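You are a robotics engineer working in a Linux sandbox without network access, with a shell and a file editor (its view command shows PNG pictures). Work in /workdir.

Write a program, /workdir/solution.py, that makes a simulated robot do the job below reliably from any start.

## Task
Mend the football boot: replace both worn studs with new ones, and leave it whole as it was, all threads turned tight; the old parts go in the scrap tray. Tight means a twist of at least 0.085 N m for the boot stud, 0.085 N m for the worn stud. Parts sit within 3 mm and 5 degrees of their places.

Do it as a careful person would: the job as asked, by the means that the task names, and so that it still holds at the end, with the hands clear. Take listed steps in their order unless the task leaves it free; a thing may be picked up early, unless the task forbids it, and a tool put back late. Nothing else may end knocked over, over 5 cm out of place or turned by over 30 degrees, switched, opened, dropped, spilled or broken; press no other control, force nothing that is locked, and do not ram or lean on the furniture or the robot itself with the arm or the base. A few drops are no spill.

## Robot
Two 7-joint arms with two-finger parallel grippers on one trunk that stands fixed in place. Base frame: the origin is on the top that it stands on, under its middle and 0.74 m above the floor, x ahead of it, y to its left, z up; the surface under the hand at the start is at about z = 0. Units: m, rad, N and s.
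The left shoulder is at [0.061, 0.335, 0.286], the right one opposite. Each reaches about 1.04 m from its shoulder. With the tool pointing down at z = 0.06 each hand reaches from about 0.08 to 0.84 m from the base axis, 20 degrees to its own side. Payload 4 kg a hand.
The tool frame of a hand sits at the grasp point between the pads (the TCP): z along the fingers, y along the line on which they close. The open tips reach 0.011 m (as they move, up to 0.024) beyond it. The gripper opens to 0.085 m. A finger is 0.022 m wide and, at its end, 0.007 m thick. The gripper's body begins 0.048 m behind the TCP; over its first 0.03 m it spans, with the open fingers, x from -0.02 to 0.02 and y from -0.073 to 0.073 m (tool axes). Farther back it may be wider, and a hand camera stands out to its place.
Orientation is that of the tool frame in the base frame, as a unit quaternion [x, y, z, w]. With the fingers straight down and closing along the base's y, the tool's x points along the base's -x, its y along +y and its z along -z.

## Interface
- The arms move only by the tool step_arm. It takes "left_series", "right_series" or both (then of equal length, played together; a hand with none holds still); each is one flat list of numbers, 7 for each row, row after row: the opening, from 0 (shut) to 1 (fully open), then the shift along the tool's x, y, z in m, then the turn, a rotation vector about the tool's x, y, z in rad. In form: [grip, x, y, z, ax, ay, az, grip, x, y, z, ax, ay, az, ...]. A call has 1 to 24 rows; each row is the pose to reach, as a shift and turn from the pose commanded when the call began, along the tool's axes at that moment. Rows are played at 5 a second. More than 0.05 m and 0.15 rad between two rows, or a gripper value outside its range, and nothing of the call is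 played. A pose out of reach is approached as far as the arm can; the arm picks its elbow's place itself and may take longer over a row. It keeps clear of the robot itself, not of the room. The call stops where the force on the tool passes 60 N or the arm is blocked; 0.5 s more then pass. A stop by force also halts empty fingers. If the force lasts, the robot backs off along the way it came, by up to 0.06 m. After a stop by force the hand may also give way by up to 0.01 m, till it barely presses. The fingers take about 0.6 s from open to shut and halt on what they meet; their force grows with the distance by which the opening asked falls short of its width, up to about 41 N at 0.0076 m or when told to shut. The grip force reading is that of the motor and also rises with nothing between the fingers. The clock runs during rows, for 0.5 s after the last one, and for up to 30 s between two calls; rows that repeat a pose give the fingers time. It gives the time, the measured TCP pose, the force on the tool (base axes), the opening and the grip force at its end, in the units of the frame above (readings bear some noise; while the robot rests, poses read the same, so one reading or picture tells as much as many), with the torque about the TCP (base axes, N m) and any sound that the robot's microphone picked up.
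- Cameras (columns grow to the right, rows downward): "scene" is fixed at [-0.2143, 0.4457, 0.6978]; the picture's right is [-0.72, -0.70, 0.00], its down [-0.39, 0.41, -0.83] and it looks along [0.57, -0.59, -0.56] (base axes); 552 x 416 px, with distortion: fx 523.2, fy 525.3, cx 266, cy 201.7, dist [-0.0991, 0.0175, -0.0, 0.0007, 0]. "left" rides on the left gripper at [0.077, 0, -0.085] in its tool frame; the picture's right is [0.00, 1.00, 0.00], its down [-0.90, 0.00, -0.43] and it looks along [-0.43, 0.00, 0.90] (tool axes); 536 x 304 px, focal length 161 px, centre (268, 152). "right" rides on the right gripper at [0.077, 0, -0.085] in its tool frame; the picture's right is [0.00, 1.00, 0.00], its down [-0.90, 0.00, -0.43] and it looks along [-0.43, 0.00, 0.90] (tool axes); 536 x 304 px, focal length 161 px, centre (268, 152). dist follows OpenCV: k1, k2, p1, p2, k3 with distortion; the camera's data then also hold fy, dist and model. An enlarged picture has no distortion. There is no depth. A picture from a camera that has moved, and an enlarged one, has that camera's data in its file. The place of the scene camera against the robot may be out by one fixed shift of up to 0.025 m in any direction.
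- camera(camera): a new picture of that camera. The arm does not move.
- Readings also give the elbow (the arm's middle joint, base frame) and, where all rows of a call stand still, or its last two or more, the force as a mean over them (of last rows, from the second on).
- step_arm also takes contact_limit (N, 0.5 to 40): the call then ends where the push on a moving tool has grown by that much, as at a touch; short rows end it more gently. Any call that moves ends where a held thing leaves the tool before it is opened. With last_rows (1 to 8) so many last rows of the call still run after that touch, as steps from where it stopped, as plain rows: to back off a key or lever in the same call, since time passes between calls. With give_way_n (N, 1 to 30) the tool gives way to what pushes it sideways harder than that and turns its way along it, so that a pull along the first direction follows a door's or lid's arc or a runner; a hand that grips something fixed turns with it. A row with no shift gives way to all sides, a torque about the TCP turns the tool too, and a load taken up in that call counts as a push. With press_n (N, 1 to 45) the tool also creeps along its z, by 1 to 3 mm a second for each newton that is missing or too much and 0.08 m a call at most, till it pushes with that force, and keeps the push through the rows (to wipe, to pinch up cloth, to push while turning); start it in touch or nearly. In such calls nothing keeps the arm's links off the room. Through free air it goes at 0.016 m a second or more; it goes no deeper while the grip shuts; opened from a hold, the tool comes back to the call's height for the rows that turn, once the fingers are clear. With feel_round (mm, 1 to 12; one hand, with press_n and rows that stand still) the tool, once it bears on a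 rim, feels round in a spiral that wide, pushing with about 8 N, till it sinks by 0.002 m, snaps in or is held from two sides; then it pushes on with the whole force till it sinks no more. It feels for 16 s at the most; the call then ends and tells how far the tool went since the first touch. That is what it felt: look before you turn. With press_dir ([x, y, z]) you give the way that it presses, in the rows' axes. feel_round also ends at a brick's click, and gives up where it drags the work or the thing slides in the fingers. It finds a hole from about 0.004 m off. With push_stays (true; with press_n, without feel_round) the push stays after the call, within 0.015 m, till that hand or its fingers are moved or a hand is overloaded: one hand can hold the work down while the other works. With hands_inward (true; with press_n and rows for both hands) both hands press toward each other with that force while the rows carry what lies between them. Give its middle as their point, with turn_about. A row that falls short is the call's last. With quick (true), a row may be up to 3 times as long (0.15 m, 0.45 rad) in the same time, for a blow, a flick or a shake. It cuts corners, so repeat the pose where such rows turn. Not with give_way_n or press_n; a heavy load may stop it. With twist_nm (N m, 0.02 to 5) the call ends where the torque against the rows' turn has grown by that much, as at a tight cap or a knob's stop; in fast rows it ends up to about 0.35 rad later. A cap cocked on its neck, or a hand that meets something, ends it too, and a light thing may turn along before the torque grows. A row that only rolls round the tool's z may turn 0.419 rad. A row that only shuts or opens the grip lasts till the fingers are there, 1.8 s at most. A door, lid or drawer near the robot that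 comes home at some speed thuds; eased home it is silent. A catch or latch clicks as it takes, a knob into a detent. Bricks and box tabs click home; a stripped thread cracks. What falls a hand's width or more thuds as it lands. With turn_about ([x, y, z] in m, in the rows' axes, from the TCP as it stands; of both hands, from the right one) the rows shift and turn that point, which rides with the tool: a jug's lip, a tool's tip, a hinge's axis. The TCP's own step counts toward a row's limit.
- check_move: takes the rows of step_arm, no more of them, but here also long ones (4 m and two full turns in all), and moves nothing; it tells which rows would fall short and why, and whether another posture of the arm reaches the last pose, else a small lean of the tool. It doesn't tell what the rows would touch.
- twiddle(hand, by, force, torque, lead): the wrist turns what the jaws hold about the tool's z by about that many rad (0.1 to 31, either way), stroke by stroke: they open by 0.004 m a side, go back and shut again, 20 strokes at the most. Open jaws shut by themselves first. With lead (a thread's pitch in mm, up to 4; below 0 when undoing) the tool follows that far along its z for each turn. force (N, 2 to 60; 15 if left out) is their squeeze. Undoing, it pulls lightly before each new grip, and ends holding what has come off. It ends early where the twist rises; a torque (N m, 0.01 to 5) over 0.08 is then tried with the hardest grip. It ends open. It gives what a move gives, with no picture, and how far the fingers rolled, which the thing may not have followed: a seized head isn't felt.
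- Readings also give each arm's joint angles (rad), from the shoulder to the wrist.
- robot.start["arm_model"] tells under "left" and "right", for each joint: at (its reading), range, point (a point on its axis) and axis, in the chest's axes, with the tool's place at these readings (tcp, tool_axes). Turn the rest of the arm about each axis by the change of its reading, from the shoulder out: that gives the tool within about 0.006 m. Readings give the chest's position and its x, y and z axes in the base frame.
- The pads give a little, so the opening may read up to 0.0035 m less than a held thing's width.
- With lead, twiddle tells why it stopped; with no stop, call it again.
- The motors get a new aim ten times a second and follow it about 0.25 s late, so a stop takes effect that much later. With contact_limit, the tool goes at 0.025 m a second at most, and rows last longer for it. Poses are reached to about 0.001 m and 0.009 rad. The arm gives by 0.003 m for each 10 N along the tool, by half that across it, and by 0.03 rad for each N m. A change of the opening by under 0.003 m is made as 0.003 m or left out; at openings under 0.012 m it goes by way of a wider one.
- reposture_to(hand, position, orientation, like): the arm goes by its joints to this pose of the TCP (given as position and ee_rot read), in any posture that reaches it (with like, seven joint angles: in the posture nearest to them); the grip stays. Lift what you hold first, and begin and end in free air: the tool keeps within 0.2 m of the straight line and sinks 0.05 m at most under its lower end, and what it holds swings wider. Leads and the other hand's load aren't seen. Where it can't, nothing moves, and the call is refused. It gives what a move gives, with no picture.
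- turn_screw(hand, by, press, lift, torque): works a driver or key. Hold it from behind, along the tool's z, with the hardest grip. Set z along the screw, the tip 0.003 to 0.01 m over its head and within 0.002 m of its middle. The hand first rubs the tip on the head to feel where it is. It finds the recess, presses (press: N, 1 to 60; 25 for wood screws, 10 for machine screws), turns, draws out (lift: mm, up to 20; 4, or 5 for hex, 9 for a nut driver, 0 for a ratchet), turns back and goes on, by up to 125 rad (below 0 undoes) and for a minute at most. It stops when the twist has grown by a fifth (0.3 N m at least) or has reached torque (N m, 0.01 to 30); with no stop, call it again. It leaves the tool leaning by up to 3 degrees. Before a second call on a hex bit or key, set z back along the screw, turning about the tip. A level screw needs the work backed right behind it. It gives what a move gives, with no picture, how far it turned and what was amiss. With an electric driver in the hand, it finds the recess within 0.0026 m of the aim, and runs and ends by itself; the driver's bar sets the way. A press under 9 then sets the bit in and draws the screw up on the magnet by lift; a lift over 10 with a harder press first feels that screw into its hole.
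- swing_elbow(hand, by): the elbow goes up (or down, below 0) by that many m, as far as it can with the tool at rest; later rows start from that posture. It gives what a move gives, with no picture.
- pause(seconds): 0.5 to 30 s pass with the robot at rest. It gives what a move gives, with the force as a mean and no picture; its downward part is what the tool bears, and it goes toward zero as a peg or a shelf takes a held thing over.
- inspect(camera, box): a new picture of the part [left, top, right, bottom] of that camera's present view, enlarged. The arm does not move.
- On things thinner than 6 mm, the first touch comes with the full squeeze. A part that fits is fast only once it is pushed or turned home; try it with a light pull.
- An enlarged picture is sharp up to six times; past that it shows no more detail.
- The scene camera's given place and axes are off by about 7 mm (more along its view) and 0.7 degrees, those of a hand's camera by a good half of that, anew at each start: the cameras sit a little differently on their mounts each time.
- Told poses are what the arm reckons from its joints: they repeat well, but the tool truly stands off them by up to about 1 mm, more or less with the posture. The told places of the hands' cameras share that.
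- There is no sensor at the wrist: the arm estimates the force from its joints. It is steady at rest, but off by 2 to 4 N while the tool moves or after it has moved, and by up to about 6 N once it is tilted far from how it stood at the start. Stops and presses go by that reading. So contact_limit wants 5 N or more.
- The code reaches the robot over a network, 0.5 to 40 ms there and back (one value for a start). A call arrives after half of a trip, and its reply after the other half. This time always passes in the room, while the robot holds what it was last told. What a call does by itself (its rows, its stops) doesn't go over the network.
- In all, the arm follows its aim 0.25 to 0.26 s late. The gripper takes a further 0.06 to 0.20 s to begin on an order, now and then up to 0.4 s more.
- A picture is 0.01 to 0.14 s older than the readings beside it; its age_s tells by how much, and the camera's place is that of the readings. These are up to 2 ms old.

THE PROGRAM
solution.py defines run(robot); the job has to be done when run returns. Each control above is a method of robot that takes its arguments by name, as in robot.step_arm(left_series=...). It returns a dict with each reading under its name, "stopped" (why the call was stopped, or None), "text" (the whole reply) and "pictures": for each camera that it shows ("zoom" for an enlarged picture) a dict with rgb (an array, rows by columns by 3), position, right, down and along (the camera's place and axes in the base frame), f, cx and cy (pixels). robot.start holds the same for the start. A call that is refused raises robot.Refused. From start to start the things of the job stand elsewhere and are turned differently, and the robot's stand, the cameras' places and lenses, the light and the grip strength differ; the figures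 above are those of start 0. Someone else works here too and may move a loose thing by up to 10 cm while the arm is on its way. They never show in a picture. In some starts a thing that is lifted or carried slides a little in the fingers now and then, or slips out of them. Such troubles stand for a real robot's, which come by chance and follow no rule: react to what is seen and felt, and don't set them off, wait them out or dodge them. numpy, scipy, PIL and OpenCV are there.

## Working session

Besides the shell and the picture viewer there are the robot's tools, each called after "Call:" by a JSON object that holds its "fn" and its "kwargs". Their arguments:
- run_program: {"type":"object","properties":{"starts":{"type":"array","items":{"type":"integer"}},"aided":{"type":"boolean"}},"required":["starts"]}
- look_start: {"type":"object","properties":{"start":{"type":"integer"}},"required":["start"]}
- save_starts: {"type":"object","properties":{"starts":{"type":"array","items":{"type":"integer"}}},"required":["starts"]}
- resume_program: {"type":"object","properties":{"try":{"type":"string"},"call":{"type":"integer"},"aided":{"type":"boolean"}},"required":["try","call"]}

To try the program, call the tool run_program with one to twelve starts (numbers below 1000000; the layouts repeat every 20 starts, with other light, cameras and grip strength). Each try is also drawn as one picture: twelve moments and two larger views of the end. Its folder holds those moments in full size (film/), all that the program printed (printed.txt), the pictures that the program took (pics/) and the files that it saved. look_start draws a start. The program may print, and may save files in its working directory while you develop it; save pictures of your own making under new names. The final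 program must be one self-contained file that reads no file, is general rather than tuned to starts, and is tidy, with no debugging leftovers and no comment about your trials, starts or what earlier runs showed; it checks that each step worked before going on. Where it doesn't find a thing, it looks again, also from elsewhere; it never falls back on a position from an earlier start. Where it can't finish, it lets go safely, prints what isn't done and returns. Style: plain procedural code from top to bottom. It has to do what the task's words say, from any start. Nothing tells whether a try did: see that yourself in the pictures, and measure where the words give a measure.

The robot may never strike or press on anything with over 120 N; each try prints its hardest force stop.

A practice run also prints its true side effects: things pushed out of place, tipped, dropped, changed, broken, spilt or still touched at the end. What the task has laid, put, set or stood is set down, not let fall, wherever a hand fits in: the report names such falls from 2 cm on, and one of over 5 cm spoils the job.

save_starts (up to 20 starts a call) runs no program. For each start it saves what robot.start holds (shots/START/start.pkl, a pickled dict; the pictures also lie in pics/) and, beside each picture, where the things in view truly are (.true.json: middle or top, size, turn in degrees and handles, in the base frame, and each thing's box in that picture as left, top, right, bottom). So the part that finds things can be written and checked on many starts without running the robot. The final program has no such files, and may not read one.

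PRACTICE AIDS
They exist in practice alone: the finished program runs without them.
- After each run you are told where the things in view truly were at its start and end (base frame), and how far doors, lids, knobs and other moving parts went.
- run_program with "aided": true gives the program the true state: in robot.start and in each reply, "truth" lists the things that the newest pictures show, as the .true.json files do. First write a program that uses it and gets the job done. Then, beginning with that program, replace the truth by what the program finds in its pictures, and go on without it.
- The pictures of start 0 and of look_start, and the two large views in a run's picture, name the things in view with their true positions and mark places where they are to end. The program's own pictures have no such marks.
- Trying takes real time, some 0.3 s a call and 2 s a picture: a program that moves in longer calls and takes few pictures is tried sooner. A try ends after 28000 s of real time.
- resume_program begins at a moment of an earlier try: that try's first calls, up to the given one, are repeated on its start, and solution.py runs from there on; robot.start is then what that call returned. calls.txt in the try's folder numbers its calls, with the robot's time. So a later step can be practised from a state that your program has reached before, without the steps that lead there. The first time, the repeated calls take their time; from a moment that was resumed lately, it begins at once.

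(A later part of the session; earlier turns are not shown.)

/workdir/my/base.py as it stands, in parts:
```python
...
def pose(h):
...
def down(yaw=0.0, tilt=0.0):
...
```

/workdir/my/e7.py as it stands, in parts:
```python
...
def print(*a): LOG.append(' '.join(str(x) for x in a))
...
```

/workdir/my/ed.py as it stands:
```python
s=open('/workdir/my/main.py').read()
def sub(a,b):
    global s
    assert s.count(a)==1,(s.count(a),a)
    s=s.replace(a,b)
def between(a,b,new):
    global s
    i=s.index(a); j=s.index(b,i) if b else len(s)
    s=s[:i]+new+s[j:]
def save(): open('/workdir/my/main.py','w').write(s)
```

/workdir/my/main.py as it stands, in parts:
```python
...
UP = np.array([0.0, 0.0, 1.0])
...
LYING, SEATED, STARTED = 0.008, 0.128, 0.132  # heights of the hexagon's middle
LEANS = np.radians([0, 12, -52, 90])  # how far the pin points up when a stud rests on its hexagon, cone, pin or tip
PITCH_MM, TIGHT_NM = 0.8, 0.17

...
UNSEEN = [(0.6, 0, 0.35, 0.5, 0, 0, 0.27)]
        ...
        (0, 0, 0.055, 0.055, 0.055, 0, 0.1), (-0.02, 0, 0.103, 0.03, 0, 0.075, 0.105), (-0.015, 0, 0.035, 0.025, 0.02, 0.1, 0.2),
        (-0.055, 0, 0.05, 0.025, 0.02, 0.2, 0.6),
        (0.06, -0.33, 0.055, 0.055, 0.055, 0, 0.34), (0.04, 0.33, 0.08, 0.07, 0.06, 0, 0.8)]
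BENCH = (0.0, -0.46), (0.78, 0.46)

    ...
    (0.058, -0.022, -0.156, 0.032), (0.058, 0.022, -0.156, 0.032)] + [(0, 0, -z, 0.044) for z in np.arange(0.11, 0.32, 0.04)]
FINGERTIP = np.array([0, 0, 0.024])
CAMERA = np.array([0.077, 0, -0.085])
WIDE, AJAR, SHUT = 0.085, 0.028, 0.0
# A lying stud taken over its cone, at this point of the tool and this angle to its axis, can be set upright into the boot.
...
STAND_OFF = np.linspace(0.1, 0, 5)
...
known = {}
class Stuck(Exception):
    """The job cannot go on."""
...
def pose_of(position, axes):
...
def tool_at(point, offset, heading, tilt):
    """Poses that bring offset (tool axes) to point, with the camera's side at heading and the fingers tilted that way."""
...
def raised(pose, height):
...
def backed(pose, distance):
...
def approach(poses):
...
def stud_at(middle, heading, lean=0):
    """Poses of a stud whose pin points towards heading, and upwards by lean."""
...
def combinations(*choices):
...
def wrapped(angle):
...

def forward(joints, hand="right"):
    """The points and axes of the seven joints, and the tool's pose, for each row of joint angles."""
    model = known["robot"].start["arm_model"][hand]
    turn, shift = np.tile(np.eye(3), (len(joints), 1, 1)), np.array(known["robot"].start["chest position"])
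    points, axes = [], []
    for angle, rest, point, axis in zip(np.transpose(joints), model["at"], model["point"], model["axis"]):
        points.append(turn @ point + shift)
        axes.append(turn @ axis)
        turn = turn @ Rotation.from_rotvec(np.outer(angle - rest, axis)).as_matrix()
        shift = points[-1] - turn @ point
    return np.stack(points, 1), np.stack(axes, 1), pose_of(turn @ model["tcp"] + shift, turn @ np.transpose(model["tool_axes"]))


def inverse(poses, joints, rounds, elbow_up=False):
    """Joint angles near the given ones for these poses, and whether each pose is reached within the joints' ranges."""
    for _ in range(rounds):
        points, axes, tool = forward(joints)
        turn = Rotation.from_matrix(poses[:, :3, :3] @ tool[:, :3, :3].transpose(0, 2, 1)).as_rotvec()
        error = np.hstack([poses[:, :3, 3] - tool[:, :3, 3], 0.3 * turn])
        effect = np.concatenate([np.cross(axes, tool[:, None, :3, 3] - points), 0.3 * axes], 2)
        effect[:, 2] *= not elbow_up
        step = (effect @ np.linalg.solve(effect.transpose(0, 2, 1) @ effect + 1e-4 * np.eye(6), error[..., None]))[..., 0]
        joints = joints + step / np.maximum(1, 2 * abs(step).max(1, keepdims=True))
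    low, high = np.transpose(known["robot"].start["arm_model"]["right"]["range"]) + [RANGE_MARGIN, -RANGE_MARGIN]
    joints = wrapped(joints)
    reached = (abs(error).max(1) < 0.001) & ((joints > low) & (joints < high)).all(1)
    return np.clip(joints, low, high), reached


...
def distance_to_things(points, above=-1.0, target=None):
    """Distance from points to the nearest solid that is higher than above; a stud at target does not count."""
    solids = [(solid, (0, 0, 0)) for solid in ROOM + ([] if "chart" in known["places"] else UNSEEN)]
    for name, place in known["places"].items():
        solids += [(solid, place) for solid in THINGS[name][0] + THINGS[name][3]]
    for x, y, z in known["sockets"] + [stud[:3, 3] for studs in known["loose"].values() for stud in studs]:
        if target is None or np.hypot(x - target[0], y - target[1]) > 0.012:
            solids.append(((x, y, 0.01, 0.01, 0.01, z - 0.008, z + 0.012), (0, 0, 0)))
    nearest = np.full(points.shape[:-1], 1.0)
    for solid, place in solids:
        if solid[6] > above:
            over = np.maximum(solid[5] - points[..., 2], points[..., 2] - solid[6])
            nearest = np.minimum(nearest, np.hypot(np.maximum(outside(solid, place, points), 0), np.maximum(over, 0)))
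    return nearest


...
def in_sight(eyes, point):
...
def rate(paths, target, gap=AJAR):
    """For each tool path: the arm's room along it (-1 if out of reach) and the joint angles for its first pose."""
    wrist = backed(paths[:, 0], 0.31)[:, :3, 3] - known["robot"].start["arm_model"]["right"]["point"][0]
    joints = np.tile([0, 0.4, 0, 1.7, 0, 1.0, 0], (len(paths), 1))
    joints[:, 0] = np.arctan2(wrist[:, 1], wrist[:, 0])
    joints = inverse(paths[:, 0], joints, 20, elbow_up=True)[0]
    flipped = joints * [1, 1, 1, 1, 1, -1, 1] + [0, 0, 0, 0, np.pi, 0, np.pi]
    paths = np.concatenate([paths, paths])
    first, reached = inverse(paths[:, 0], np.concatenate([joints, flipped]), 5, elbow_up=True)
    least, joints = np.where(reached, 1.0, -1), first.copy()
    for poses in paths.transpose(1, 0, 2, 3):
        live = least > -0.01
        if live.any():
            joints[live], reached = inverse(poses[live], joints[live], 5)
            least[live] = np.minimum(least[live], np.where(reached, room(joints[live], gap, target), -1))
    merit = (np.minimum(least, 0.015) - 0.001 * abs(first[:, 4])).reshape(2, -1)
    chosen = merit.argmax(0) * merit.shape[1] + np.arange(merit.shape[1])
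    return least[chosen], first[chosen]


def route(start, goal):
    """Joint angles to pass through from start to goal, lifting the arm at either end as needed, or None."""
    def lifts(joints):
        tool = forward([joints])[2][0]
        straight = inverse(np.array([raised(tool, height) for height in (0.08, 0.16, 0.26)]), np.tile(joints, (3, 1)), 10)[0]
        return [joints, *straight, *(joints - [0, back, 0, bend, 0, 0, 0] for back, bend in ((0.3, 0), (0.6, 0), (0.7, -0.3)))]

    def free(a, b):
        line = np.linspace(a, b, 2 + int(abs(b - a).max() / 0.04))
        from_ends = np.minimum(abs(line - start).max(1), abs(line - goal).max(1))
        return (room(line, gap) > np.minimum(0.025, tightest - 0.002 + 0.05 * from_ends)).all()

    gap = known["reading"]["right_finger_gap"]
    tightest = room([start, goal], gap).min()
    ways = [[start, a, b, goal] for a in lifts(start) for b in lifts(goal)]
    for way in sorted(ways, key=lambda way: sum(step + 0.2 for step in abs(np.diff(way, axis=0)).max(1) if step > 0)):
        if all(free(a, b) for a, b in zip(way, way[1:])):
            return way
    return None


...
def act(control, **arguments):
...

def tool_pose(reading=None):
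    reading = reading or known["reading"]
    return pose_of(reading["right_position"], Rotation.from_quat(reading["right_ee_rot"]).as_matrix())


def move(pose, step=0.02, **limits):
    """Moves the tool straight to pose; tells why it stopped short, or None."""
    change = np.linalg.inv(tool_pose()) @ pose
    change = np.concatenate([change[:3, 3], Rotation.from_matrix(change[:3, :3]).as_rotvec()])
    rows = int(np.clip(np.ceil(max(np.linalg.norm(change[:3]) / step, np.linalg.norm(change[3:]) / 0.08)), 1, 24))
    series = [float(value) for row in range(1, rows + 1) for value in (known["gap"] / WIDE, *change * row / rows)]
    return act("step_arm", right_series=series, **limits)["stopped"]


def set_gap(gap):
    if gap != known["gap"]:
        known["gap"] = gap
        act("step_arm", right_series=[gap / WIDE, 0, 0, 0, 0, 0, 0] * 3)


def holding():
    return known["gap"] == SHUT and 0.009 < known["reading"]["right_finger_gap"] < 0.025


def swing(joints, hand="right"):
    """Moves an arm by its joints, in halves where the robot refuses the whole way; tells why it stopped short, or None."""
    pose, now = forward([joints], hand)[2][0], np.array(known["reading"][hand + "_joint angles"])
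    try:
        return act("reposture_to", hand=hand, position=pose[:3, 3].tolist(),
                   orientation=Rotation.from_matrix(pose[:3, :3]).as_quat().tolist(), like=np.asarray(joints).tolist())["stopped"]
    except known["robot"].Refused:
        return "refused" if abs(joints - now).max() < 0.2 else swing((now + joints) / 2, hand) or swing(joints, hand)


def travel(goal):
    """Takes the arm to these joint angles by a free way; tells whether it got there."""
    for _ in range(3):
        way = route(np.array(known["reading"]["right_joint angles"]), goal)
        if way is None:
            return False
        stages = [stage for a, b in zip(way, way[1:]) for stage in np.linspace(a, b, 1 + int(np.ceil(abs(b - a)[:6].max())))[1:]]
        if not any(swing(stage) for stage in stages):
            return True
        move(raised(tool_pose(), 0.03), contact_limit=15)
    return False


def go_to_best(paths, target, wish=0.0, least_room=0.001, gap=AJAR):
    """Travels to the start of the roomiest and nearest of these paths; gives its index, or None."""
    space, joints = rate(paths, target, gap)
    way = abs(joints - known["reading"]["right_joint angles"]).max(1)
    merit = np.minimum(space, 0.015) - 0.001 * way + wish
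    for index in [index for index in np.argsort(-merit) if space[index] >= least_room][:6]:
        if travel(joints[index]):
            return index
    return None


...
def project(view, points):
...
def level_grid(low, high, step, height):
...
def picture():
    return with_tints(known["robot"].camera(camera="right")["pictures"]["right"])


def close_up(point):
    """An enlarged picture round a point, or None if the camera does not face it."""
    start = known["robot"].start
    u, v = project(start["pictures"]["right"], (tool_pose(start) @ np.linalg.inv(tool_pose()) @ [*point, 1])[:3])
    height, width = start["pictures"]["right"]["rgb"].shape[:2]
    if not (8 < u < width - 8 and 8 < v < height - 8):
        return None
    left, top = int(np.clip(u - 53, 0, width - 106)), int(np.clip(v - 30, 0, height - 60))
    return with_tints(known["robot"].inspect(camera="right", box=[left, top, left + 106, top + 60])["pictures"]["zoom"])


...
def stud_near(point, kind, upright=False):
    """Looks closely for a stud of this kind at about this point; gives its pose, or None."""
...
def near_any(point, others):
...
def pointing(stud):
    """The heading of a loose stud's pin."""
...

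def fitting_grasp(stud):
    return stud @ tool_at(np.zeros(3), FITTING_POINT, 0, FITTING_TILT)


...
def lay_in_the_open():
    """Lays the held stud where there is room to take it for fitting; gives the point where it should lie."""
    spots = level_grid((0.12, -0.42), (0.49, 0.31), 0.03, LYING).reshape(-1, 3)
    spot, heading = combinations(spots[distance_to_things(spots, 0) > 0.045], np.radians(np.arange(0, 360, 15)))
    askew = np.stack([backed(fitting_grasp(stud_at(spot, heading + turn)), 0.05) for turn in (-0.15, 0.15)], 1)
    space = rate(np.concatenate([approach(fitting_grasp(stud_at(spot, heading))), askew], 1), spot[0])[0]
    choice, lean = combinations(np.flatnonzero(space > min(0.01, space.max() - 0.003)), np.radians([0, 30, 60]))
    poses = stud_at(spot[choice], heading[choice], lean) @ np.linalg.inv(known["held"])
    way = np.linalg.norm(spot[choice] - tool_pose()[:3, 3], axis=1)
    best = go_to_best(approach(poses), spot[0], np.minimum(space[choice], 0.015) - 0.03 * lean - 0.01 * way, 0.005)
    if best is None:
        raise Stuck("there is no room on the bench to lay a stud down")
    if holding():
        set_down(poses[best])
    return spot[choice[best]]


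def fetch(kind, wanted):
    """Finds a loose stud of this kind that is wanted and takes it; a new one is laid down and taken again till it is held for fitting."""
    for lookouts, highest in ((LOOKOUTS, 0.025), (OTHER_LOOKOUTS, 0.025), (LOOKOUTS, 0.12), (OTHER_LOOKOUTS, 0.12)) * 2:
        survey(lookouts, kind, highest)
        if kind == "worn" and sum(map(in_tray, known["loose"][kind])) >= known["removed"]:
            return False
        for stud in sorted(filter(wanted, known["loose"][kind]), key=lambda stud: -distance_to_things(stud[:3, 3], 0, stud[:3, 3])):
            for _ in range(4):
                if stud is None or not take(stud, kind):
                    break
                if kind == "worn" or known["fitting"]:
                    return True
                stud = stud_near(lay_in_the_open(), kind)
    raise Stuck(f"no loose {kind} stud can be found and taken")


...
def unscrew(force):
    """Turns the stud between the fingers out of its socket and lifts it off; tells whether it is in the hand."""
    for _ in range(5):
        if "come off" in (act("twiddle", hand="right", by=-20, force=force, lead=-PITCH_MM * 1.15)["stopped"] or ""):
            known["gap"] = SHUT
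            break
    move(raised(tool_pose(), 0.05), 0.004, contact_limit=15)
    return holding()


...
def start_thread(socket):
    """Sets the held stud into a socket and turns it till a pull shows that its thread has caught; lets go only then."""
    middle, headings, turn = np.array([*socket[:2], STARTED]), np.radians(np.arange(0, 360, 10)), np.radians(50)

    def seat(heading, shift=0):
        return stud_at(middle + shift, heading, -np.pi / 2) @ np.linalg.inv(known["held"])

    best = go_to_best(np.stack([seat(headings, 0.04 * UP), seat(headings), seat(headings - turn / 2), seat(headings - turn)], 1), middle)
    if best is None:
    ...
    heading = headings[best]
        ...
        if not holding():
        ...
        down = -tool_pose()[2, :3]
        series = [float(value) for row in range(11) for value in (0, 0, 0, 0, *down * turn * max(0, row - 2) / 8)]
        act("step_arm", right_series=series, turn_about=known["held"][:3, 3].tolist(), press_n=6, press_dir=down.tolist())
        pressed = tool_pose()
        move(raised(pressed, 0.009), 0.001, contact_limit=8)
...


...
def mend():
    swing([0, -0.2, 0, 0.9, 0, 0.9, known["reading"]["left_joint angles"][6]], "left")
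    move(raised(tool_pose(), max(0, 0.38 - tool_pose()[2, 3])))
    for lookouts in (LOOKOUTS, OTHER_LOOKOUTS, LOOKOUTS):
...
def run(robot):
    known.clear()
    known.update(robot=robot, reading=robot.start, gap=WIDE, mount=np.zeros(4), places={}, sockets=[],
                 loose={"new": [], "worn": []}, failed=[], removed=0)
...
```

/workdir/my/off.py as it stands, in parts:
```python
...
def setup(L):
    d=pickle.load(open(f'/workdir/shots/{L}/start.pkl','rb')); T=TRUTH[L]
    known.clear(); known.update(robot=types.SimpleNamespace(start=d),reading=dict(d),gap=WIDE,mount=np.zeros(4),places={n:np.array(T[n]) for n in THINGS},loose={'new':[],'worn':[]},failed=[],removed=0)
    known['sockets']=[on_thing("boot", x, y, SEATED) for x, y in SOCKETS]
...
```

```bash
cd /workdir; cp my/main.py my/main_v2.py; python - <<'E'
exec(open('my/ed.py').read())
sub('''        (-0.055, 0, 0.05, 0.025, 0.02, 0.2, 0.6),
        (0.06, -0.33, 0.055, 0.055, 0.055, 0, 0.34), (0.04, 0.33, 0.08, 0.07, 0.06, 0, 0.8)]
''','''        (-0.055, 0, 0.05, 0.025, 0.02, 0.2, 0.6), (0.06, -0.33, 0.055, 0.055, 0.055, 0, 0.34), (0.06, 0.33, 0.055, 0.055, 0.055, 0, 0.34)]
PARKED = {"left": (0.04, 0.33, 0.08, 0.07, 0.06, 0, 0.8), "right": (0.04, -0.33, 0.08, 0.07, 0.06, 0, 0.8)}
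OTHER = {"left": "right", "right": "left"}
''')
sub('''def forward(joints, hand="right"):''','''def arm_model():
    return known["robot"].start["arm_model"][known["hand"]]


def forward(joints):''')
sub('''    model = known["robot"].start["arm_model"][hand]
''','''    model = arm_model()
''')
sub('''known["robot"].start["arm_model"]["right"]["range"]''','''arm_model()["range"]''')
sub('''known["robot"].start["arm_model"]["right"]["point"][0]''','''arm_model()["point"][0]''')
sub('''ROOM + ([] if "chart" in known["places"] else UNSEEN)]''','''ROOM + [PARKED[OTHER[known["hand"]]]] + ([] if "chart" in known["places"] else UNSEEN)]''')
sub('''    gap = known["reading"]["right_finger_gap"]
''','''    gap = read("finger_gap")
''')
sub('''def tool_pose(reading=None):
    reading = reading or known["reading"]
    return pose_of(reading["right_position"], Rotation.from_quat(reading["right_ee_rot"]).as_matrix())
''','''def read(name, reply=None):
    """A reading of the working hand."""
    return np.array((reply or known["reading"])[known["hand"] + "_" + name])


def tool_pose(reply=None):
    return pose_of(read("position", reply), Rotation.from_quat(read("ee_rot", reply)).as_matrix())


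def play(rows, **limits):
    """Plays rows of shifts and turns at the present opening; tells why they stopped short, or None."""
    series = [float(value) for row in rows for value in (known["gap"] / WIDE, *row)]
    return act("step_arm", **{known["hand"] + "_series": series}, **limits)["stopped"]
''')
sub('''    series = [float(value) for row in range(1, rows + 1) for value in (known["gap"] / WIDE, *change * row / rows)]
    return act("step_arm", right_series=series, **limits)["stopped"]
''','''    return play([change * row / rows for row in range(1, rows + 1)], **limits)
''')
sub('''        act("step_arm", right_series=[gap / WIDE, 0, 0, 0, 0, 0, 0] * 3)''','''        play(np.zeros((3, 6)))''')
sub('''0.009 < known["reading"]["right_finger_gap"] < 0.025''','''0.009 < read("finger_gap") < 0.025''')
sub('''def swing(joints, hand="right"):
    """Moves an arm by''','''def swing(joints):
    """Moves the arm by''')
sub('''    pose, now = forward([joints], hand)[2][0], np.array(known["reading"][hand + "_joint angles"])''','''    pose, now = forward([joints])[2][0], read("joint angles")''')
sub('''act("reposture_to", hand=hand,''','''act("reposture_to", hand=known["hand"],''')
sub('''swing((now + joints) / 2, hand) or swing(joints, hand)''','''swing((now + joints) / 2) or swing(joints)''')
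sub('''route(np.array(known["reading"]["right_joint angles"]), goal)''','''route(read("joint angles"), goal)''')
sub('''joints - known["reading"]["right_joint angles"]''','''joints - read("joint angles")''')
sub('''known["robot"].camera(camera="right")["pictures"]["right"]''','''known["robot"].camera(camera=known["hand"])["pictures"][known["hand"]]''')
sub('''    start = known["robot"].start
    u, v = project(start["pictures"]["right"], (tool_pose(start) @ np.linalg.inv(tool_pose()) @ [*point, 1])[:3])
    height, width = start["pictures"]["right"]["rgb"].shape[:2]
''','''    start, hand = known["robot"].start, known["hand"]
    u, v = project(start["pictures"][hand], (tool_pose(start) @ np.linalg.inv(tool_pose()) @ [*point, 1])[:3])
    height, width = start["pictures"][hand]["rgb"].shape[:2]
''')
sub('''inspect(camera="right",''','''inspect(camera=hand,''')
s=s.replace('''"twiddle", hand="right"''','''"twiddle", hand=known["hand"]''')
sub('''        series = [float(value) for row in range(11) for value in (0, 0, 0, 0, *down * turn * max(0, row - 2) / 8)]
        act("step_arm", right_series=series, turn_about=known["held"][:3, 3].tolist(), press_n=6, press_dir=down.tolist())
''','''        rows = [(0, 0, 0, *down * turn * max(0, row - 2) / 8) for row in range(11)]
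        play(rows, turn_about=known["held"][:3, 3].tolist(), press_n=6, press_dir=down.tolist())
''')
save()
E
grep -n 'right' my/main.py | cut -c1-160
sed -i 's/known.update(robot=types.SimpleNamespace(start=d),/known.update(hand="right",robot=types.SimpleNamespace(start=d),/' my/off.py
cat > my/t17.py <<'E'
exec(open('my/off.py').read())
def cands(stud):
    turn, tilt, edge = combinations(np.radians(np.arange(0, 360, 10)), np.radians(np.arange(-50, 51, 5)), (0.004, 0.0075, 0.011, 0.0145, 0.018))
    depth=np.minimum(0.005,(0.007-edge*abs(np.sin(tilt)))/np.cos(tilt))
    ok=depth>0.003; turn,tilt,edge,depth=turn[ok],tilt[ok],edge[ok],depth[ok]
    offset=np.column_stack([np.where(tilt>0,1,-1)*(edge-0.011), -0.002*np.sin(turn), 0.024-depth])
    return tool_at(stud[:3,3],offset,pointing(stud)+turn,tilt),turn,tilt,edge
for L in range(20):
    T=setup(L)
    for i,stud in enumerate(known['loose']['new']):
        P,turn,tilt,edge=cands(stud)
        if L==0 and i==0:
            c=np.array([[.011,0,.024,1],[-.011,0,.024,1]]); print(len(P),(P@c.T)[:,2].min(1).min())
        o=[]
        for hand in('right','left'):
            known['hand']=hand; t=time.time()
            sp=rate(approach(P),stud[:3,3])[0]
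            par=abs(np.sin(turn))<0.4; per=abs(np.cos(turn))<0.4
            b=sp.argmax()
            o.append('%s par %4.0f per %4.0f any %4.0f (t%3.0f k%3.0f) n>3: %3d'%(hand[0],*(1000*max(-.099,sp[m].max()) for m in(par,per,par|~par)),np.degrees(turn[b]),np.degrees(tilt[b]),(sp>0.003).sum()))
        print('%2d %d'%(L,i),' | '.join(o),'%.1fs'%(time.time()-t))
E
python my/t17.py
```

```text
3:The left arm is parked; the right arm and its hand camera do the work. Lengths are in m, angles in
22:# Solids are upright prisms in their thing's own axes: (x, y, half length, half width, corner radius, bottom, top).
35:PARKED = {"left": (0.04, 0.33, 0.08, 0.07, 0.06, 0, 0.8), "right": (0.04, -0.33, 0.08, 0.07, 0.06, 0, 0.8)}
36:OTHER = {"left": "right", "right": "left"}
56:# A lying stud taken over its cone, at this point of the tool and this angle to its axis, can be set upright into the boot.
312:    told = np.column_stack([view["right"], view["down"], view["along"]])
455:def stud_near(point, kind, upright=False):
460:    attitudes = combinations(np.radians(np.arange(0, 60 if upright else 360, 10)), [-np.pi / 2] if upright else LEANS)
628:    stud = stud_near(middle, kind, upright=True)
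2052 0.000999999999999994
 0 0 r par   14 per   11 any   20 (t 30 k-30) n>3: 325 | l par   23 per   11 any   23 (t350 k -5) n>3: 363 0.9s
 0 1 r par   10 per   18 any   18 (t280 k-35) n>3: 103 | l par    8 per    9 any    9 (t 80 k 30) n>3:  30 0.8s
 1 0 r par    8 per   -6 any    8 (t 10 k-20) n>3:  19 | l par    8 per   -6 any    8 (t 10 k-20) n>3:  24 0.8s
 1 1 r par   18 per   -3 any   18 (t190 k-25) n>3:  32 | l par    1 per   -3 any   11 (t320 k 35) n>3:   7 0.7s
 2 0 r par   31 per   19 any   32 (t150 k-30) n>3: 429 | l par   28 per   27 any   28 (t170 k -5) n>3: 328 0.9s
 2 1 r par  -10 per    8 any   19 (t 60 k-35) n>3:   9 | l par   -6 per    4 any   12 (t 40 k-20) n>3:  21 0.5s
 3 0 r par   22 per   24 any   24 (t250 k-15) n>3: 243 | l par   22 per   23 any   23 (t250 k-10) n>3: 130 0.8s
 3 1 r par   -5 per   -5 any    6 (t 40 k 35) n>3:  10 | l par   18 per    7 any   18 (t200 k-20) n>3: 122 0.7s
 4 0 r par   28 per   41 any   41 (t110 k 15) n>3: 227 | l par   41 per   33 any   41 (t 30 k -5) n>3: 622 0.8s
 4 1 r par  -10 per    8 any    8 (t 80 k 40) n>3:   6 | l par    5 per   10 any   10 (t290 k-10) n>3:  19 0.8s
 5 0 r par   16 per   12 any   16 (t190 k  5) n>3: 162 | l par   16 per   12 any   16 (t190 k  5) n>3: 130 0.7s
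 5 1 r par   41 per   41 any   41 (t110 k-10) n>3: 1259 | l par   41 per   41 any   41 (t 10 k 10) n>3: 1014 0.9s
 6 0 r par   -5 per    5 any    5 (t280 k-15) n>3:   5 | l par   -5 per    5 any    5 (t280 k-15) n>3:   4 0.9s
 6 1 r par   36 per   25 any   36 (t  0 k-20) n>3: 351 | l par   28 per   16 any   28 (t 10 k-10) n>3: 171 0.8s
 7 0 r par   35 per   40 any   40 (t270 k-20) n>3: 629 | l par   37 per   40 any   40 (t280 k-20) n>3: 532 1.0s
 7 1 r par    2 per    2 any    2 (t350 k  0) n>3:   0 | l par    1 per    1 any    1 (t 90 k  5) n>3:   0 0.6s
 8 0 r par   12 per   11 any   15 (t220 k 15) n>3: 142 | l par   12 per    4 any   15 (t220 k 15) n>3: 135 0.7s
 8 1 r par    7 per   15 any   15 (t280 k 20) n>3: 180 | l par    8 per   23 any   23 (t290 k-10) n>3: 591 0.9s
 9 0 r par   20 per   31 any   35 (t 60 k  0) n>3: 1078 | l par   20 per   31 any   35 (t 60 k  0) n>3: 1151 1.0s
 9 1 r par   10 per   -4 any   10 (t 10 k-15) n>3:  21 | l par   -7 per  -10 any    5 (t 40 k-10) n>3:   2 0.8s
10 0 r par   35 per   41 any   41 (t 90 k-10) n>3: 1173 | l par   40 per   41 any   41 (t 90 k-10) n>3: 1169 1.1s
10 1 r par   28 per   23 any   34 (t 40 k-15) n>3: 664 | l par   29 per   24 any   34 (t 40 k-15) n>3: 742 1.3s
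11 0 r par  -10 per   -2 any    1 (t120 k 20) n>3:   0 | l par   -4 per   -4 any   -4 (t100 k 35) n>3:   0 0.8s
11 1 r par  -10 per    2 any    2 (t 90 k-15) n>3:   0 | l par  -10 per    2 any    2 (t 90 k-15) n>3:   0 0.7s
12 0 r par   -1 per   -3 any    1 (t 40 k-25) n>3:   0 | l par   -0 per   -3 any    1 (t210 k 25) n>3:   0 0.9s
12 1 r par    5 per   -9 any    5 (t160 k 25) n>3:   6 | l par    5 per    0 any    5 (t340 k-25) n>3:   2 0.8s
13 0 r par   21 per   22 any   22 (t110 k  5) n>3: 826 | l par   21 per   25 any   27 (t120 k 10) n>3: 841 1.0s
13 1 r par    8 per  -10 any    8 (t170 k 30) n>3:   6 | l par   -4 per   11 any   11 (t270 k 35) n>3:   6 0.8s
14 0 r par   40 per   20 any   40 (t330 k-10) n>3: 811 | l par   35 per   18 any   37 (t330 k -5) n>3: 475 0.8s
14 1 r par   37 per   31 any   37 (t 20 k 25) n>3: 627 | l par   28 per   31 any   34 (t120 k 30) n>3: 623 1.1s
15 0 r par   -7 per   14 any   14 (t250 k-30) n>3: 134 | l par    1 per   14 any   17 (t230 k-30) n>3: 115 0.9s
15 1 r par   16 per   29 any   29 (t110 k  0) n>3: 1093 | l par   16 per   29 any   29 (t110 k  0) n>3: 1222 1.0s
16 0 r par   -5 per    9 any    9 (t260 k-20) n>3:  26 | l par   -1 per   15 any   15 (t260 k  0) n>3: 187 0.8s
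16 1 r par  -10 per   -2 any   12 (t320 k-25) n>3:  17 | l par    1 per   -5 any   10 (t130 k 35) n>3:   4 0.8s
17 0 r par   12 per    9 any   12 (t340 k-35) n>3:  12 | l par    5 per   -1 any    5 (t350 k-25) n>3:   2 0.5s
17 1 r par   37 per   31 any   41 (t140 k  0) n>3: 1122 | l par   37 per   31 any   41 (t140 k  0) n>3: 895 0.8s
18 0 r par    3 per   21 any   21 (t 70 k-35) n>3: 111 | l par    8 per    9 any   11 (t 60 k-25) n>3:  46 0.9s
18 1 r par    7 per   22 any   22 (t 80 k  0) n>3: 499 | l par    7 per   22 any   22 (t 80 k 10) n>3: 569 1.0s
19 0 r par    7 per   -2 any    7 (t  0 k-15) n>3:   7 | l par    5 per   -3 any    5 (t340 k-10) n>3:   2 0.7s
19 1 r par    1 per   24 any   24 (t 80 k-35) n>3:  15 | l par    8 per   12 any   12 (t 70 k-25) n>3:  38 0.5s
```

```bash
cd /workdir; python - <<'E'
exec(open('my/ed.py').read())
sub('''LEANS = np.radians([0, 12, -52, 90])  # how far the pin points up when a stud rests on its hexagon, cone, pin or tip
''','''LEANS = np.radians([0, 12, -54, -90, 90])  # how far the pin points up in the ways that a stud can rest
PROPPED = np.radians(-50)  # set down like this, a stud rests on its pin and can be taken along its axis
''')
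sub('''# A lying stud taken over its cone, at this point of the tool and this angle to its axis, can be set upright into the boot.
FITTING_POINT, FITTING_TILT = (-0.0046, 0, 0.0215), np.radians(-30)
''','')
sub('''FINGERTIP = np.array([0, 0, 0.024])
''','''FINGERTIP = np.array([0, 0, 0.024])
TIP_CORNERS = np.array([(x, y, 0.024, 1) for x in (-0.011, 0.011) for y in (-0.016, 0.016)])
''')
between('def fitting_grasp(stud):','def fetch(kind, wanted):','''def in_line(held):
    """Whether a stud with this pose in the tool points its pin along the fingers, as it must to be fitted."""
    return held[..., 2, 2] < -np.cos(np.radians(17))


def lowest_tip(poses):
    return (poses[..., 2, :] @ TIP_CORNERS.T).min(-1)


def grasps(stud, kind):
    """Tool poses that take a loose stud well past its middle, and how much room (m) each is worth."""
    turn, tilt, edge = combinations(np.radians(np.arange(0, 360, 10)), np.radians(np.arange(-50, 51, 5)), np.linspace(0.004, 0.018, 5))
    fitting = in_line(np.linalg.inv(tool_at(0, np.zeros(3), pointing(stud) + turn, tilt)) @ stud)
    depth = np.minimum(np.where(fitting, 0.003, 0.005), (LYING - 0.001 - edge * abs(np.sin(tilt))) / np.cos(tilt))
    offset = FINGERTIP - np.column_stack([np.where(tilt > 0, 1, -1) * (0.011 - edge), 0.002 * np.sin(turn), depth])
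    poses = tool_at(stud[:3, 3], offset, pointing(stud) + turn, tilt)
    wish = depth - 0.003 * abs(np.sin(turn)) - 0.005 * abs(np.sin(2 * turn)) - 0.002 * abs(tilt) - 0.2 * abs(edge - 0.011)
    if kind == "new":
        propping = stud_at(LYING * UP, 0, PROPPED) @ np.linalg.inv(stud) @ poses
        wish += np.where(fitting, 0.02 - 0.02 * np.arccos(np.clip(-poses[:, :3, 2] @ stud[:3, 2], -1, 1)),
                         0.008 * ((lowest_tip(propping) > 0.001) & (propping[:, 2, 2] < -0.7) & (abs(np.sin(turn)) < 0.4)))
    return poses[depth > 0.0029], wish[depth > 0.0029]


def follow(grasp, stud, kind):
    """Looks at the stud again; gives the grasp moved along with it, and its pose (None where it is gone)."""
    seen = stud_near(stud[:3, 3], kind) if in_sight((tool_pose() @ [*CAMERA, 1])[:3], stud[:3, 3]) else stud
    if seen is None or seen[:3, 2] @ stud[:3, 2] < np.cos(np.radians(25)):
        return None, seen
    turn = wrapped(pointing(seen) - pointing(stud)) if abs(stud[2, 2]) < 0.9 else 0
    return stud_at(seen[:3, 3], turn) @ np.linalg.inv(stud_at(stud[:3, 3], 0)) @ grasp, seen


def note_hold(stud):
    """Notes the stud's pose in the tool: the pads have turned it to lie along them or, where they stay wide, across."""
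    held = np.linalg.inv(tool_pose()) @ stud
    axis = held[:3, 2] * ([0, 1, 0] if read("finger_gap") > 0.0205 else [1, 0, 1])
    turn = Rotation.align_vectors([axis + 1e-9], [held[:3, 2]])[0].as_matrix()
    known["held"] = pose_of(held[:3, 3] * [1, 0, 1], turn @ held[:3, :3])


def take(stud, kind):
    """Takes a loose stud, along its axis if it can, and notes how it is held. Tells whether it is in the hand."""
    set_gap(AJAR)
    for _ in range(4):
        poses, wish = grasps(stud, kind)
        seen = in_sight((backed(poses, STAND_OFF[0]) @ [*CAMERA, 1])[:, :3], stud[:3, 3])
        failed = sum((abs(poses - pose) * [1, 1, 1, 20]).max((1, 2)) < 0.2 for pose in known["failed"])
        best = go_to_best(approach(poses), stud[:3, 3], wish + 0.006 * seen - 0.005 * failed, -0.004)
        if best is None:
            return False
        grasp, stud = follow(poses[best], stud, kind)
        if stud is None:
            return False
        if grasp is not None and np.linalg.norm(grasp[:3, 3] - poses[best, :3, 3]) < 0.005:
            break
    else:
        return False
    move(backed(grasp, STAND_OFF[0]))
    if not move(backed(grasp, 0.03), contact_limit=10):
        closer, stud = follow(grasp, stud, kind)
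        if closer is not None:
            grasp = closer
            if not move(backed(raised(grasp, 0.002), 0.004), 0.003, contact_limit=8):
                move(grasp, 0.001, contact_limit=7)
            if np.linalg.norm(tool_pose()[:3, 3] - grasp[:3, 3]) < 0.002:
                set_gap(SHUT)
                note_hold(stud)
                known["loose"][kind] = [other for other in known["loose"][kind] if not near_any(stud[:3, 3], [other[:3, 3]])]
    back_off(grasp)
    if not holding():
        known["failed"].append(grasp)
    return holding()


def back_off(pose):
    """Draws the hand back from pose along the fingers, or from where it is if it did not get there."""
    behind = max(0, (pose[:3, 3] - tool_pose()[:3, 3]) @ pose[:3, 2])
    move(backed(raised(pose, 0.003), behind + 0.004))
    for _ in range(3):
        if not move(backed(pose, STAND_OFF[0]), contact_limit=20):
            break


def set_down(pose):
    """From the start of the approach to pose, lowers the stud till it touches, lets go and backs off."""
    if not move(raised(pose, 0.008), 0.005, contact_limit=10):
        move(raised(pose, -0.01), 0.001, contact_limit=6)
    set_gap(AJAR)
    back_off(pose)


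def lay_in_the_open():
    """Lays the held stud where there is room all round, propped on its pin if the hold allows; gives the point where it should lie."""
    spots = level_grid((0.14, -0.42), (0.49, 0.31), 0.03, LYING).reshape(-1, 3)
    spot, heading = combinations(spots[distance_to_things(spots, 0) > 0.045], np.radians(np.arange(0, 360, 30)))
    ways = [backed(tool_at(spot, FINGERTIP, heading + turn, np.radians(tilt)), back) for turn, tilt, back in
            ((0, 35, 0.1), (-0.3, 35, 0.04), (0, 35, 0), (0.3, 35, 0.04), (0, 0, 0))]
    merit = np.minimum(rate(np.stack(ways, 1), spot[0])[0], 0.015) - 0.01 * np.linalg.norm(spot - tool_pose()[:3, 3], axis=1)
    choice, lean = combinations(np.argsort(-merit)[:400], [PROPPED, 0, np.radians(30), np.radians(60)])
    poses = stud_at(spot[choice], heading[choice], lean) @ np.linalg.inv(known["held"])
    wish = merit[choice] - 0.02 * (lean - PROPPED) + 15 * np.minimum(lowest_tip(poses), 0)
    best = go_to_best(approach(poses), spot[0], wish, 0.005)
    if best is None:
        raise Stuck("there is no room on the bench to lay a stud down")
    if holding():
        set_down(poses[best])
    return spot[choice[best]]


''')
sub('''if kind == "worn" or known["fitting"]:''','''if kind == "worn" or in_line(known["held"]):''')
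sub('''    swing([0, -0.2, 0, 0.9, 0, 0.9, known["reading"]["left_joint angles"][6]], "left")
''','''    swing([0, -0.2, 0, 0.9, 0, 0.9, read("joint angles")[6]])
    known["hand"] = "right"
''')
sub('''known.update(robot=robot, reading=robot.start,''','''known.update(robot=robot, hand="left", reading=robot.start,''')
save()
E
cat > my/t18.py <<'E'
exec(open('my/off.py').read())
def P(x): return "P(%s h%.0f l%.0f)" % (" ".join("%.1f" % v for v in x[:3, 3] * 1000), np.degrees(pointing(x)), np.degrees(np.arcsin(np.clip(-x[2, 2], -1, 1))))
def H(h): return 'held x%.1f depth%.1f mis%.0f'%(h[0,3]*1000,24-h[2,3]*1000,np.degrees(np.arccos(-h[2,2])))
def travel(q):
    known['reading']['right_joint angles']=q; p=forward([q])[2][0]; known['reading']['right_position']=p[:3,3]; known['reading']['right_ee_rot']=Rotation.from_matrix(p[:3,:3]).as_quat(); return True
def at(p): known['reading']['right_position']=p[:3,3]; known['reading']['right_ee_rot']=Rotation.from_matrix(p[:3,:3]).as_quat()
def set_down(p): known['laid']=p@known['held']; known['tool']=p
holding=lambda:True
import sys
for L in map(int,sys.argv[1:]):
    T=setup(L)
    for stud in sorted(known['loose']['new'],key=lambda stud: -distance_to_things(stud[:3, 3], 0, stud[:3, 3])):
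        known['loose']['new']=[q for q in known['loose']['new'] if q is not stud]
        o=[]
        for k in range(4):
            t=time.time()
            poses,wish=grasps(stud,'new'); seen = in_sight((backed(poses, STAND_OFF[0]) @ [*CAMERA, 1])[:, :3], stud[:3, 3])
            b=go_to_best(approach(poses),stud[:3,3],wish+.006*seen,-.004)
            at(poses[b]); known['reading']['right_finger_gap']=.022 if abs(poses[b,:3,1]@stud[:3,2])>.8 else .018
            note_hold(stud); o.append('[r%.0f s%d tilt%.0f %s]'%(rate(approach(poses[b:b+1]),stud[:3,3])[0][0]*1000,seen[b],np.degrees(np.arcsin(poses[b,2,0])),H(known['held'])))
            if in_line(known['held']): break
            lay_in_the_open(); stud=known['laid']; o.append('lay %s tilt%.0f %.0fs'%(P(stud),np.degrees(np.arccos(-known['tool'][2,2])),time.time()-t))
            stud=stud_at(stud[:3,3],pointing(stud),np.radians(-54 if stud[2,2]>.5 else 0))
        print(L,' '.join(o))
E
python my/t18.py 0 1 6 7 11 12 16
```

```text
0 [r14 s1 tilt0 held x3.5 depth5.0 mis90] lay P(380.0 -300.0 8.0 h-90 l-0) tilt0 2s [r30 s1 tilt5 held x7.0 depth5.0 mis85] lay P(380.0 -300.0 8.0 h-90 l-0) tilt5 2s [r30 s1 tilt5 held x7.0 depth5.0 mis85] lay P(380.0 -300.0 8.0 h-90 l-0) tilt5 2s [r30 s1 tilt5 held x7.0 depth5.0 mis85] lay P(380.0 -300.0 8.0 h-90 l-0) tilt5 2s
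0 [r16 s1 tilt-40 held x7.0 depth5.0 mis90] lay P(410.0 270.0 8.0 h0 l-0) tilt40 2s [r19 s1 tilt5 held x7.0 depth5.0 mis85] lay P(440.0 270.0 8.0 h0 l-0) tilt5 2s [r35 s1 tilt5 held x7.0 depth5.0 mis85] lay P(440.0 270.0 8.0 h0 l-0) tilt5 2s [r35 s1 tilt5 held x7.0 depth5.0 mis85] lay P(440.0 270.0 8.0 h0 l-0) tilt5 2s
1 [r16 s1 tilt-25 held x7.0 depth5.0 mis65] lay P(320.0 -270.0 8.0 h-90 l-0) tilt25 2s [r40 s1 tilt-5 held x-7.0 depth5.0 mis85] lay P(380.0 -240.0 8.0 h-60 l-50) tilt45 3s [r19 s1 tilt35 held x-3.5 depth3.0 mis1]
1 [r8 s1 tilt-20 held x7.0 depth5.0 mis110] lay P(380.0 -240.0 8.0 h-60 l-0) tilt20 3s [r38 s1 tilt5 held x7.0 depth5.0 mis85] lay P(380.0 -240.0 8.0 h-60 l-50) tilt45 3s [r19 s1 tilt35 held x-3.5 depth3.0 mis1]
6 [r17 s1 tilt-5 held x0.0 depth5.0 mis95] lay P(200.0 -120.0 8.0 h150 l-0) tilt5 3s [r35 s1 tilt5 held x7.0 depth5.0 mis85] lay P(260.0 -180.0 8.0 h120 l-50) tilt45 3s [r35 s1 tilt-35 held x3.5 depth3.0 mis1]
6 [r4 s1 tilt-15 held x-3.5 depth3.4 mis90] lay P(380.0 -120.0 8.0 h90 l-0) tilt15 3s [r40 s1 tilt-5 held x-7.0 depth5.0 mis85] lay P(380.0 -180.0 8.0 h90 l-50) tilt45 3s [r35 s1 tilt-35 held x3.5 depth3.0 mis1]
7 [r20 s1 tilt-10 held x-0.0 depth5.0 mis100] lay P(350.0 -240.0 8.0 h90 l-0) tilt10 3s [r40 s1 tilt5 held x7.0 depth5.0 mis85] lay P(350.0 -240.0 8.0 h90 l-50) tilt45 3s [r35 s1 tilt-35 held x3.5 depth3.0 mis1]
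7 [r2 s1 tilt0 held x3.5 depth5.0 mis90] lay P(350.0 -0.0 8.0 h90 l-0) tilt0 3s [r40 s1 tilt5 held x7.0 depth5.0 mis85] lay P(350.0 -0.0 8.0 h90 l-50) tilt45 3s [r35 s1 tilt-35 held x3.5 depth3.0 mis1]
11 [r1 s1 tilt-20 held x0.0 depth3.4 mis90] lay P(320.0 -270.0 8.0 h120 l-0) tilt20 2s [r40 s1 tilt-5 held x-7.0 depth5.0 mis85] lay P(380.0 -300.0 8.0 h90 l-50) tilt45 3s [r15 s1 tilt-35 held x3.5 depth3.0 mis1]
11 [r2 s1 tilt-15 held x-3.5 depth3.4 mis90] lay P(410.0 270.0 8.0 h90 l-0) tilt15 2s [r39 s1 tilt5 held x7.0 depth5.0 mis85] lay P(410.0 -300.0 8.0 h90 l-50) tilt45 2s [r15 s1 tilt-35 held x3.5 depth3.0 mis1]
12 [r5 s1 tilt25 held x-7.0 depth5.0 mis115] lay P(320.0 -300.0 8.0 h-90 l-0) tilt25 2s [r36 s1 tilt-5 held x-7.0 depth5.0 mis85] lay P(410.0 -270.0 8.0 h-90 l-50) tilt45 3s [r15 s1 tilt-35 held x3.5 depth3.0 mis1]
12 [r-2 s1 tilt10 held x-7.0 depth5.0 mis100] lay P(410.0 -300.0 8.0 h90 l-50) tilt60 3s [r15 s1 tilt-35 held x3.5 depth3.0 mis1]
16 [r12 s1 tilt-25 held x3.5 depth4.2 mis115] lay P(410.0 -270.0 8.0 h90 l-0) tilt25 2s [r40 s1 tilt5 held x7.0 depth5.0 mis85] lay P(440.0 -270.0 8.0 h90 l-50) tilt45 3s [r35 s1 tilt-35 held x3.5 depth3.0 mis1]
16 [r9 s1 tilt-20 held x0.0 depth3.4 mis90] lay P(350.0 -300.0 8.0 h120 l-0) tilt20 2s [r40 s1 tilt-5 held x-7.0 depth5.0 mis85] lay P(380.0 -330.0 8.0 h90 l-50) tilt45 3s [r28 s1 tilt-25 held x3.5 depth3.0 mis11]
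```

```bash
cd /workdir; python - <<'E'
exec(open('my/ed.py').read())
sub('''0.008 * ((lowest_tip(propping) > 0.001) & (propping[:, 2, 2] < -0.7) & (abs(np.sin(turn)) < 0.4)))''',
'''-0.01 * propping[:, 2, 2] * ((lowest_tip(propping) > 0.0005) & (propping[:, 2, 2] < -0.74) & (abs(np.sin(turn)) < 0.4)))''')
sub('''((0, 35, 0.1), (-0.3, 35, 0.04), (0, 35, 0), (0.3, 35, 0.04), (0, 0, 0))]''','''((0, 30, 0.1), (-0.2, 30, 0.04), (0, 30, 0), (0.2, 30, 0.04), (0, -15, 0))]''')
sub('''    merit = np.minimum(rate(np.stack(ways, 1), spot[0])[0], 0.015) - 0.01 * np.linalg.norm(spot - tool_pose()[:3, 3], axis=1)
    choice, lean = combinations(np.argsort(-merit)[:400], [PROPPED, 0, np.radians(30), np.radians(60)])
''','''    space = np.minimum(rate(np.stack(ways, 1), spot[0])[0], 0.015)
    choice, lean = combinations(np.flatnonzero(space > space.max() - 0.01), [PROPPED, 0, np.radians(30), np.radians(60)])
''')
sub('''    wish = merit[choice] - 0.02 * (lean - PROPPED) + 15 * np.minimum(lowest_tip(poses), 0)
    best = go_to_best(approach(poses), spot[0], wish, 0.005)
''','''    way = np.linalg.norm(spot[choice] - tool_pose()[:3, 3], axis=1)
    wish = space[choice] - 0.01 * way - 0.03 * lean + 15 * np.minimum(lowest_tip(poses), 0)
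    best = go_to_best(approach(poses), spot[0], wish, 0.005)
''')
save()
E
cat > my/t19.py <<'E'
exec(open('my/t18.py').read().split('import sys')[0])
def go_to_best(paths,target,wish=0,least=0,gap=0):
    sp=rate(paths,target)[0].reshape(-1,4)[:,0]; print(L,len(sp),(sp>.005).sum(),(sp>.015).sum()); return 0
for L in range(20):
    setup(L); known['held']=np.linalg.inv(tool_at(np.zeros(3),FINGERTIP-[-.0035,0,.0034],0,np.radians(15)))@stud_at(np.zeros(3),0)
    lay_in_the_open()
E
python my/t18.py 0 8 12 15 17 18; python my/t19.py | tr '\n' ';'
```

```text
0 [r14 s1 tilt0 held x3.5 depth5.0 mis90] lay P(350.0 -300.0 8.0 h-120 l-0) tilt0 2s [r19 s1 tilt35 held x-3.5 depth3.3 mis55] lay P(350.0 -300.0 8.0 h-120 l-50) tilt15 2s [r19 s1 tilt35 held x-3.5 depth3.0 mis1]
0 [r17 s1 tilt40 held x-7.0 depth5.0 mis90] lay P(380.0 -390.0 8.0 h-120 l30) tilt48 2s [r40 s1 tilt15 held x3.5 depth3.4 mis75] lay P(410.0 -360.0 8.0 h120 l-50) tilt35 2s [r15 s1 tilt35 held x-3.5 depth3.0 mis1]
8 [r8 s1 tilt10 held x-0.0 depth5.0 mis100] lay P(380.0 -390.0 8.0 h-150 l-0) tilt10 2s [r40 s1 tilt-15 held x-3.5 depth3.4 mis75] lay P(410.0 -420.0 8.0 h-150 l-50) tilt35 2s [r34 s1 tilt30 held x-3.5 depth3.0 mis6]
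8 [r14 s1 tilt15 held x-7.0 depth5.0 mis90] lay P(440.0 -360.0 8.0 h90 l-0) tilt15 1s [r22 s1 tilt-15 held x-3.5 depth3.4 mis75] lay P(410.0 -360.0 8.0 h120 l-50) tilt35 2s [r22 s1 tilt35 held x-3.5 depth3.0 mis1]
12 [r5 s1 tilt25 held x-7.0 depth5.0 mis115] lay P(410.0 -210.0 8.0 h-90 l-0) tilt25 2s [r25 s1 tilt-15 held x-3.5 depth3.4 mis75] lay P(410.0 -210.0 8.0 h-120 l-50) tilt35 2s [r17 s1 tilt-35 held x3.5 depth3.0 mis1]
12 [r-2 s1 tilt10 held x-7.0 depth5.0 mis100] lay P(440.0 -30.0 8.0 h-90 l-50) tilt60 2s [r31 s1 tilt35 held x-3.5 depth3.0 mis1]
15 [r10 s1 tilt30 held x-7.0 depth5.0 mis90] lay P(410.0 -390.0 8.0 h-150 l-0) tilt30 2s [r15 s1 tilt-15 held x-3.5 depth3.4 mis75] lay P(410.0 -420.0 8.0 h-150 l-50) tilt35 2s [r34 s1 tilt30 held x-3.5 depth3.0 mis6]
15 [r9 s1 tilt10 held x7.0 depth3.9 mis80] lay P(380.0 -180.0 8.0 h-90 l-50) tilt40 2s [r19 s1 tilt-35 held x3.5 depth3.0 mis1]
17 [r22 s1 tilt-35 held x3.5 depth3.3 mis55] lay P(380.0 -390.0 8.0 h-150 l-50) tilt15 2s [r18 s1 tilt-30 held x3.5 depth3.0 mis6]
17 [r12 s1 tilt-35 held x3.5 depth3.3 mis125] lay P(410.0 -360.0 8.0 h120 l-0) tilt35 1s [r40 s1 tilt-15 held x-3.5 depth3.4 mis75] lay P(410.0 -360.0 8.0 h120 l-50) tilt35 2s [r22 s1 tilt35 held x-3.5 depth3.0 mis1]
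18 [r16 s1 tilt35 held x-7.0 depth5.0 mis90] lay P(410.0 -270.0 8.0 h150 l-0) tilt35 2s [r15 s1 tilt-15 held x-3.5 depth3.4 mis75] lay P(440.0 -300.0 8.0 h120 l-50) tilt35 2s [r19 s1 tilt-25 held x3.5 depth3.0 mis11]
18 [r16 s1 tilt10 held x-7.0 depth5.0 mis90] lay P(440.0 -270.0 8.0 h90 l-0) tilt10 2s [r34 s1 tilt-35 held x3.5 depth3.3 mis55] lay P(440.0 -300.0 8.0 h120 l-50) tilt15 2s [r19 s1 tilt-25 held x3.5 depth3.0 mis11]
0 8 2 1;1 77 34 24;2 78 23 13;3 43 6 0;4 163 64 41;5 181 45 26;6 122 69 62;7 147 58 37;8 20 1 0;9 23 3 3;10 127 64 37;11 67 20 14;12 92 40 28;13 17 3 1;14 127 70 42;15 38 13 9;16 80 20 14;17 23 2 1;18 77 11 6;19 96 31 22;
```

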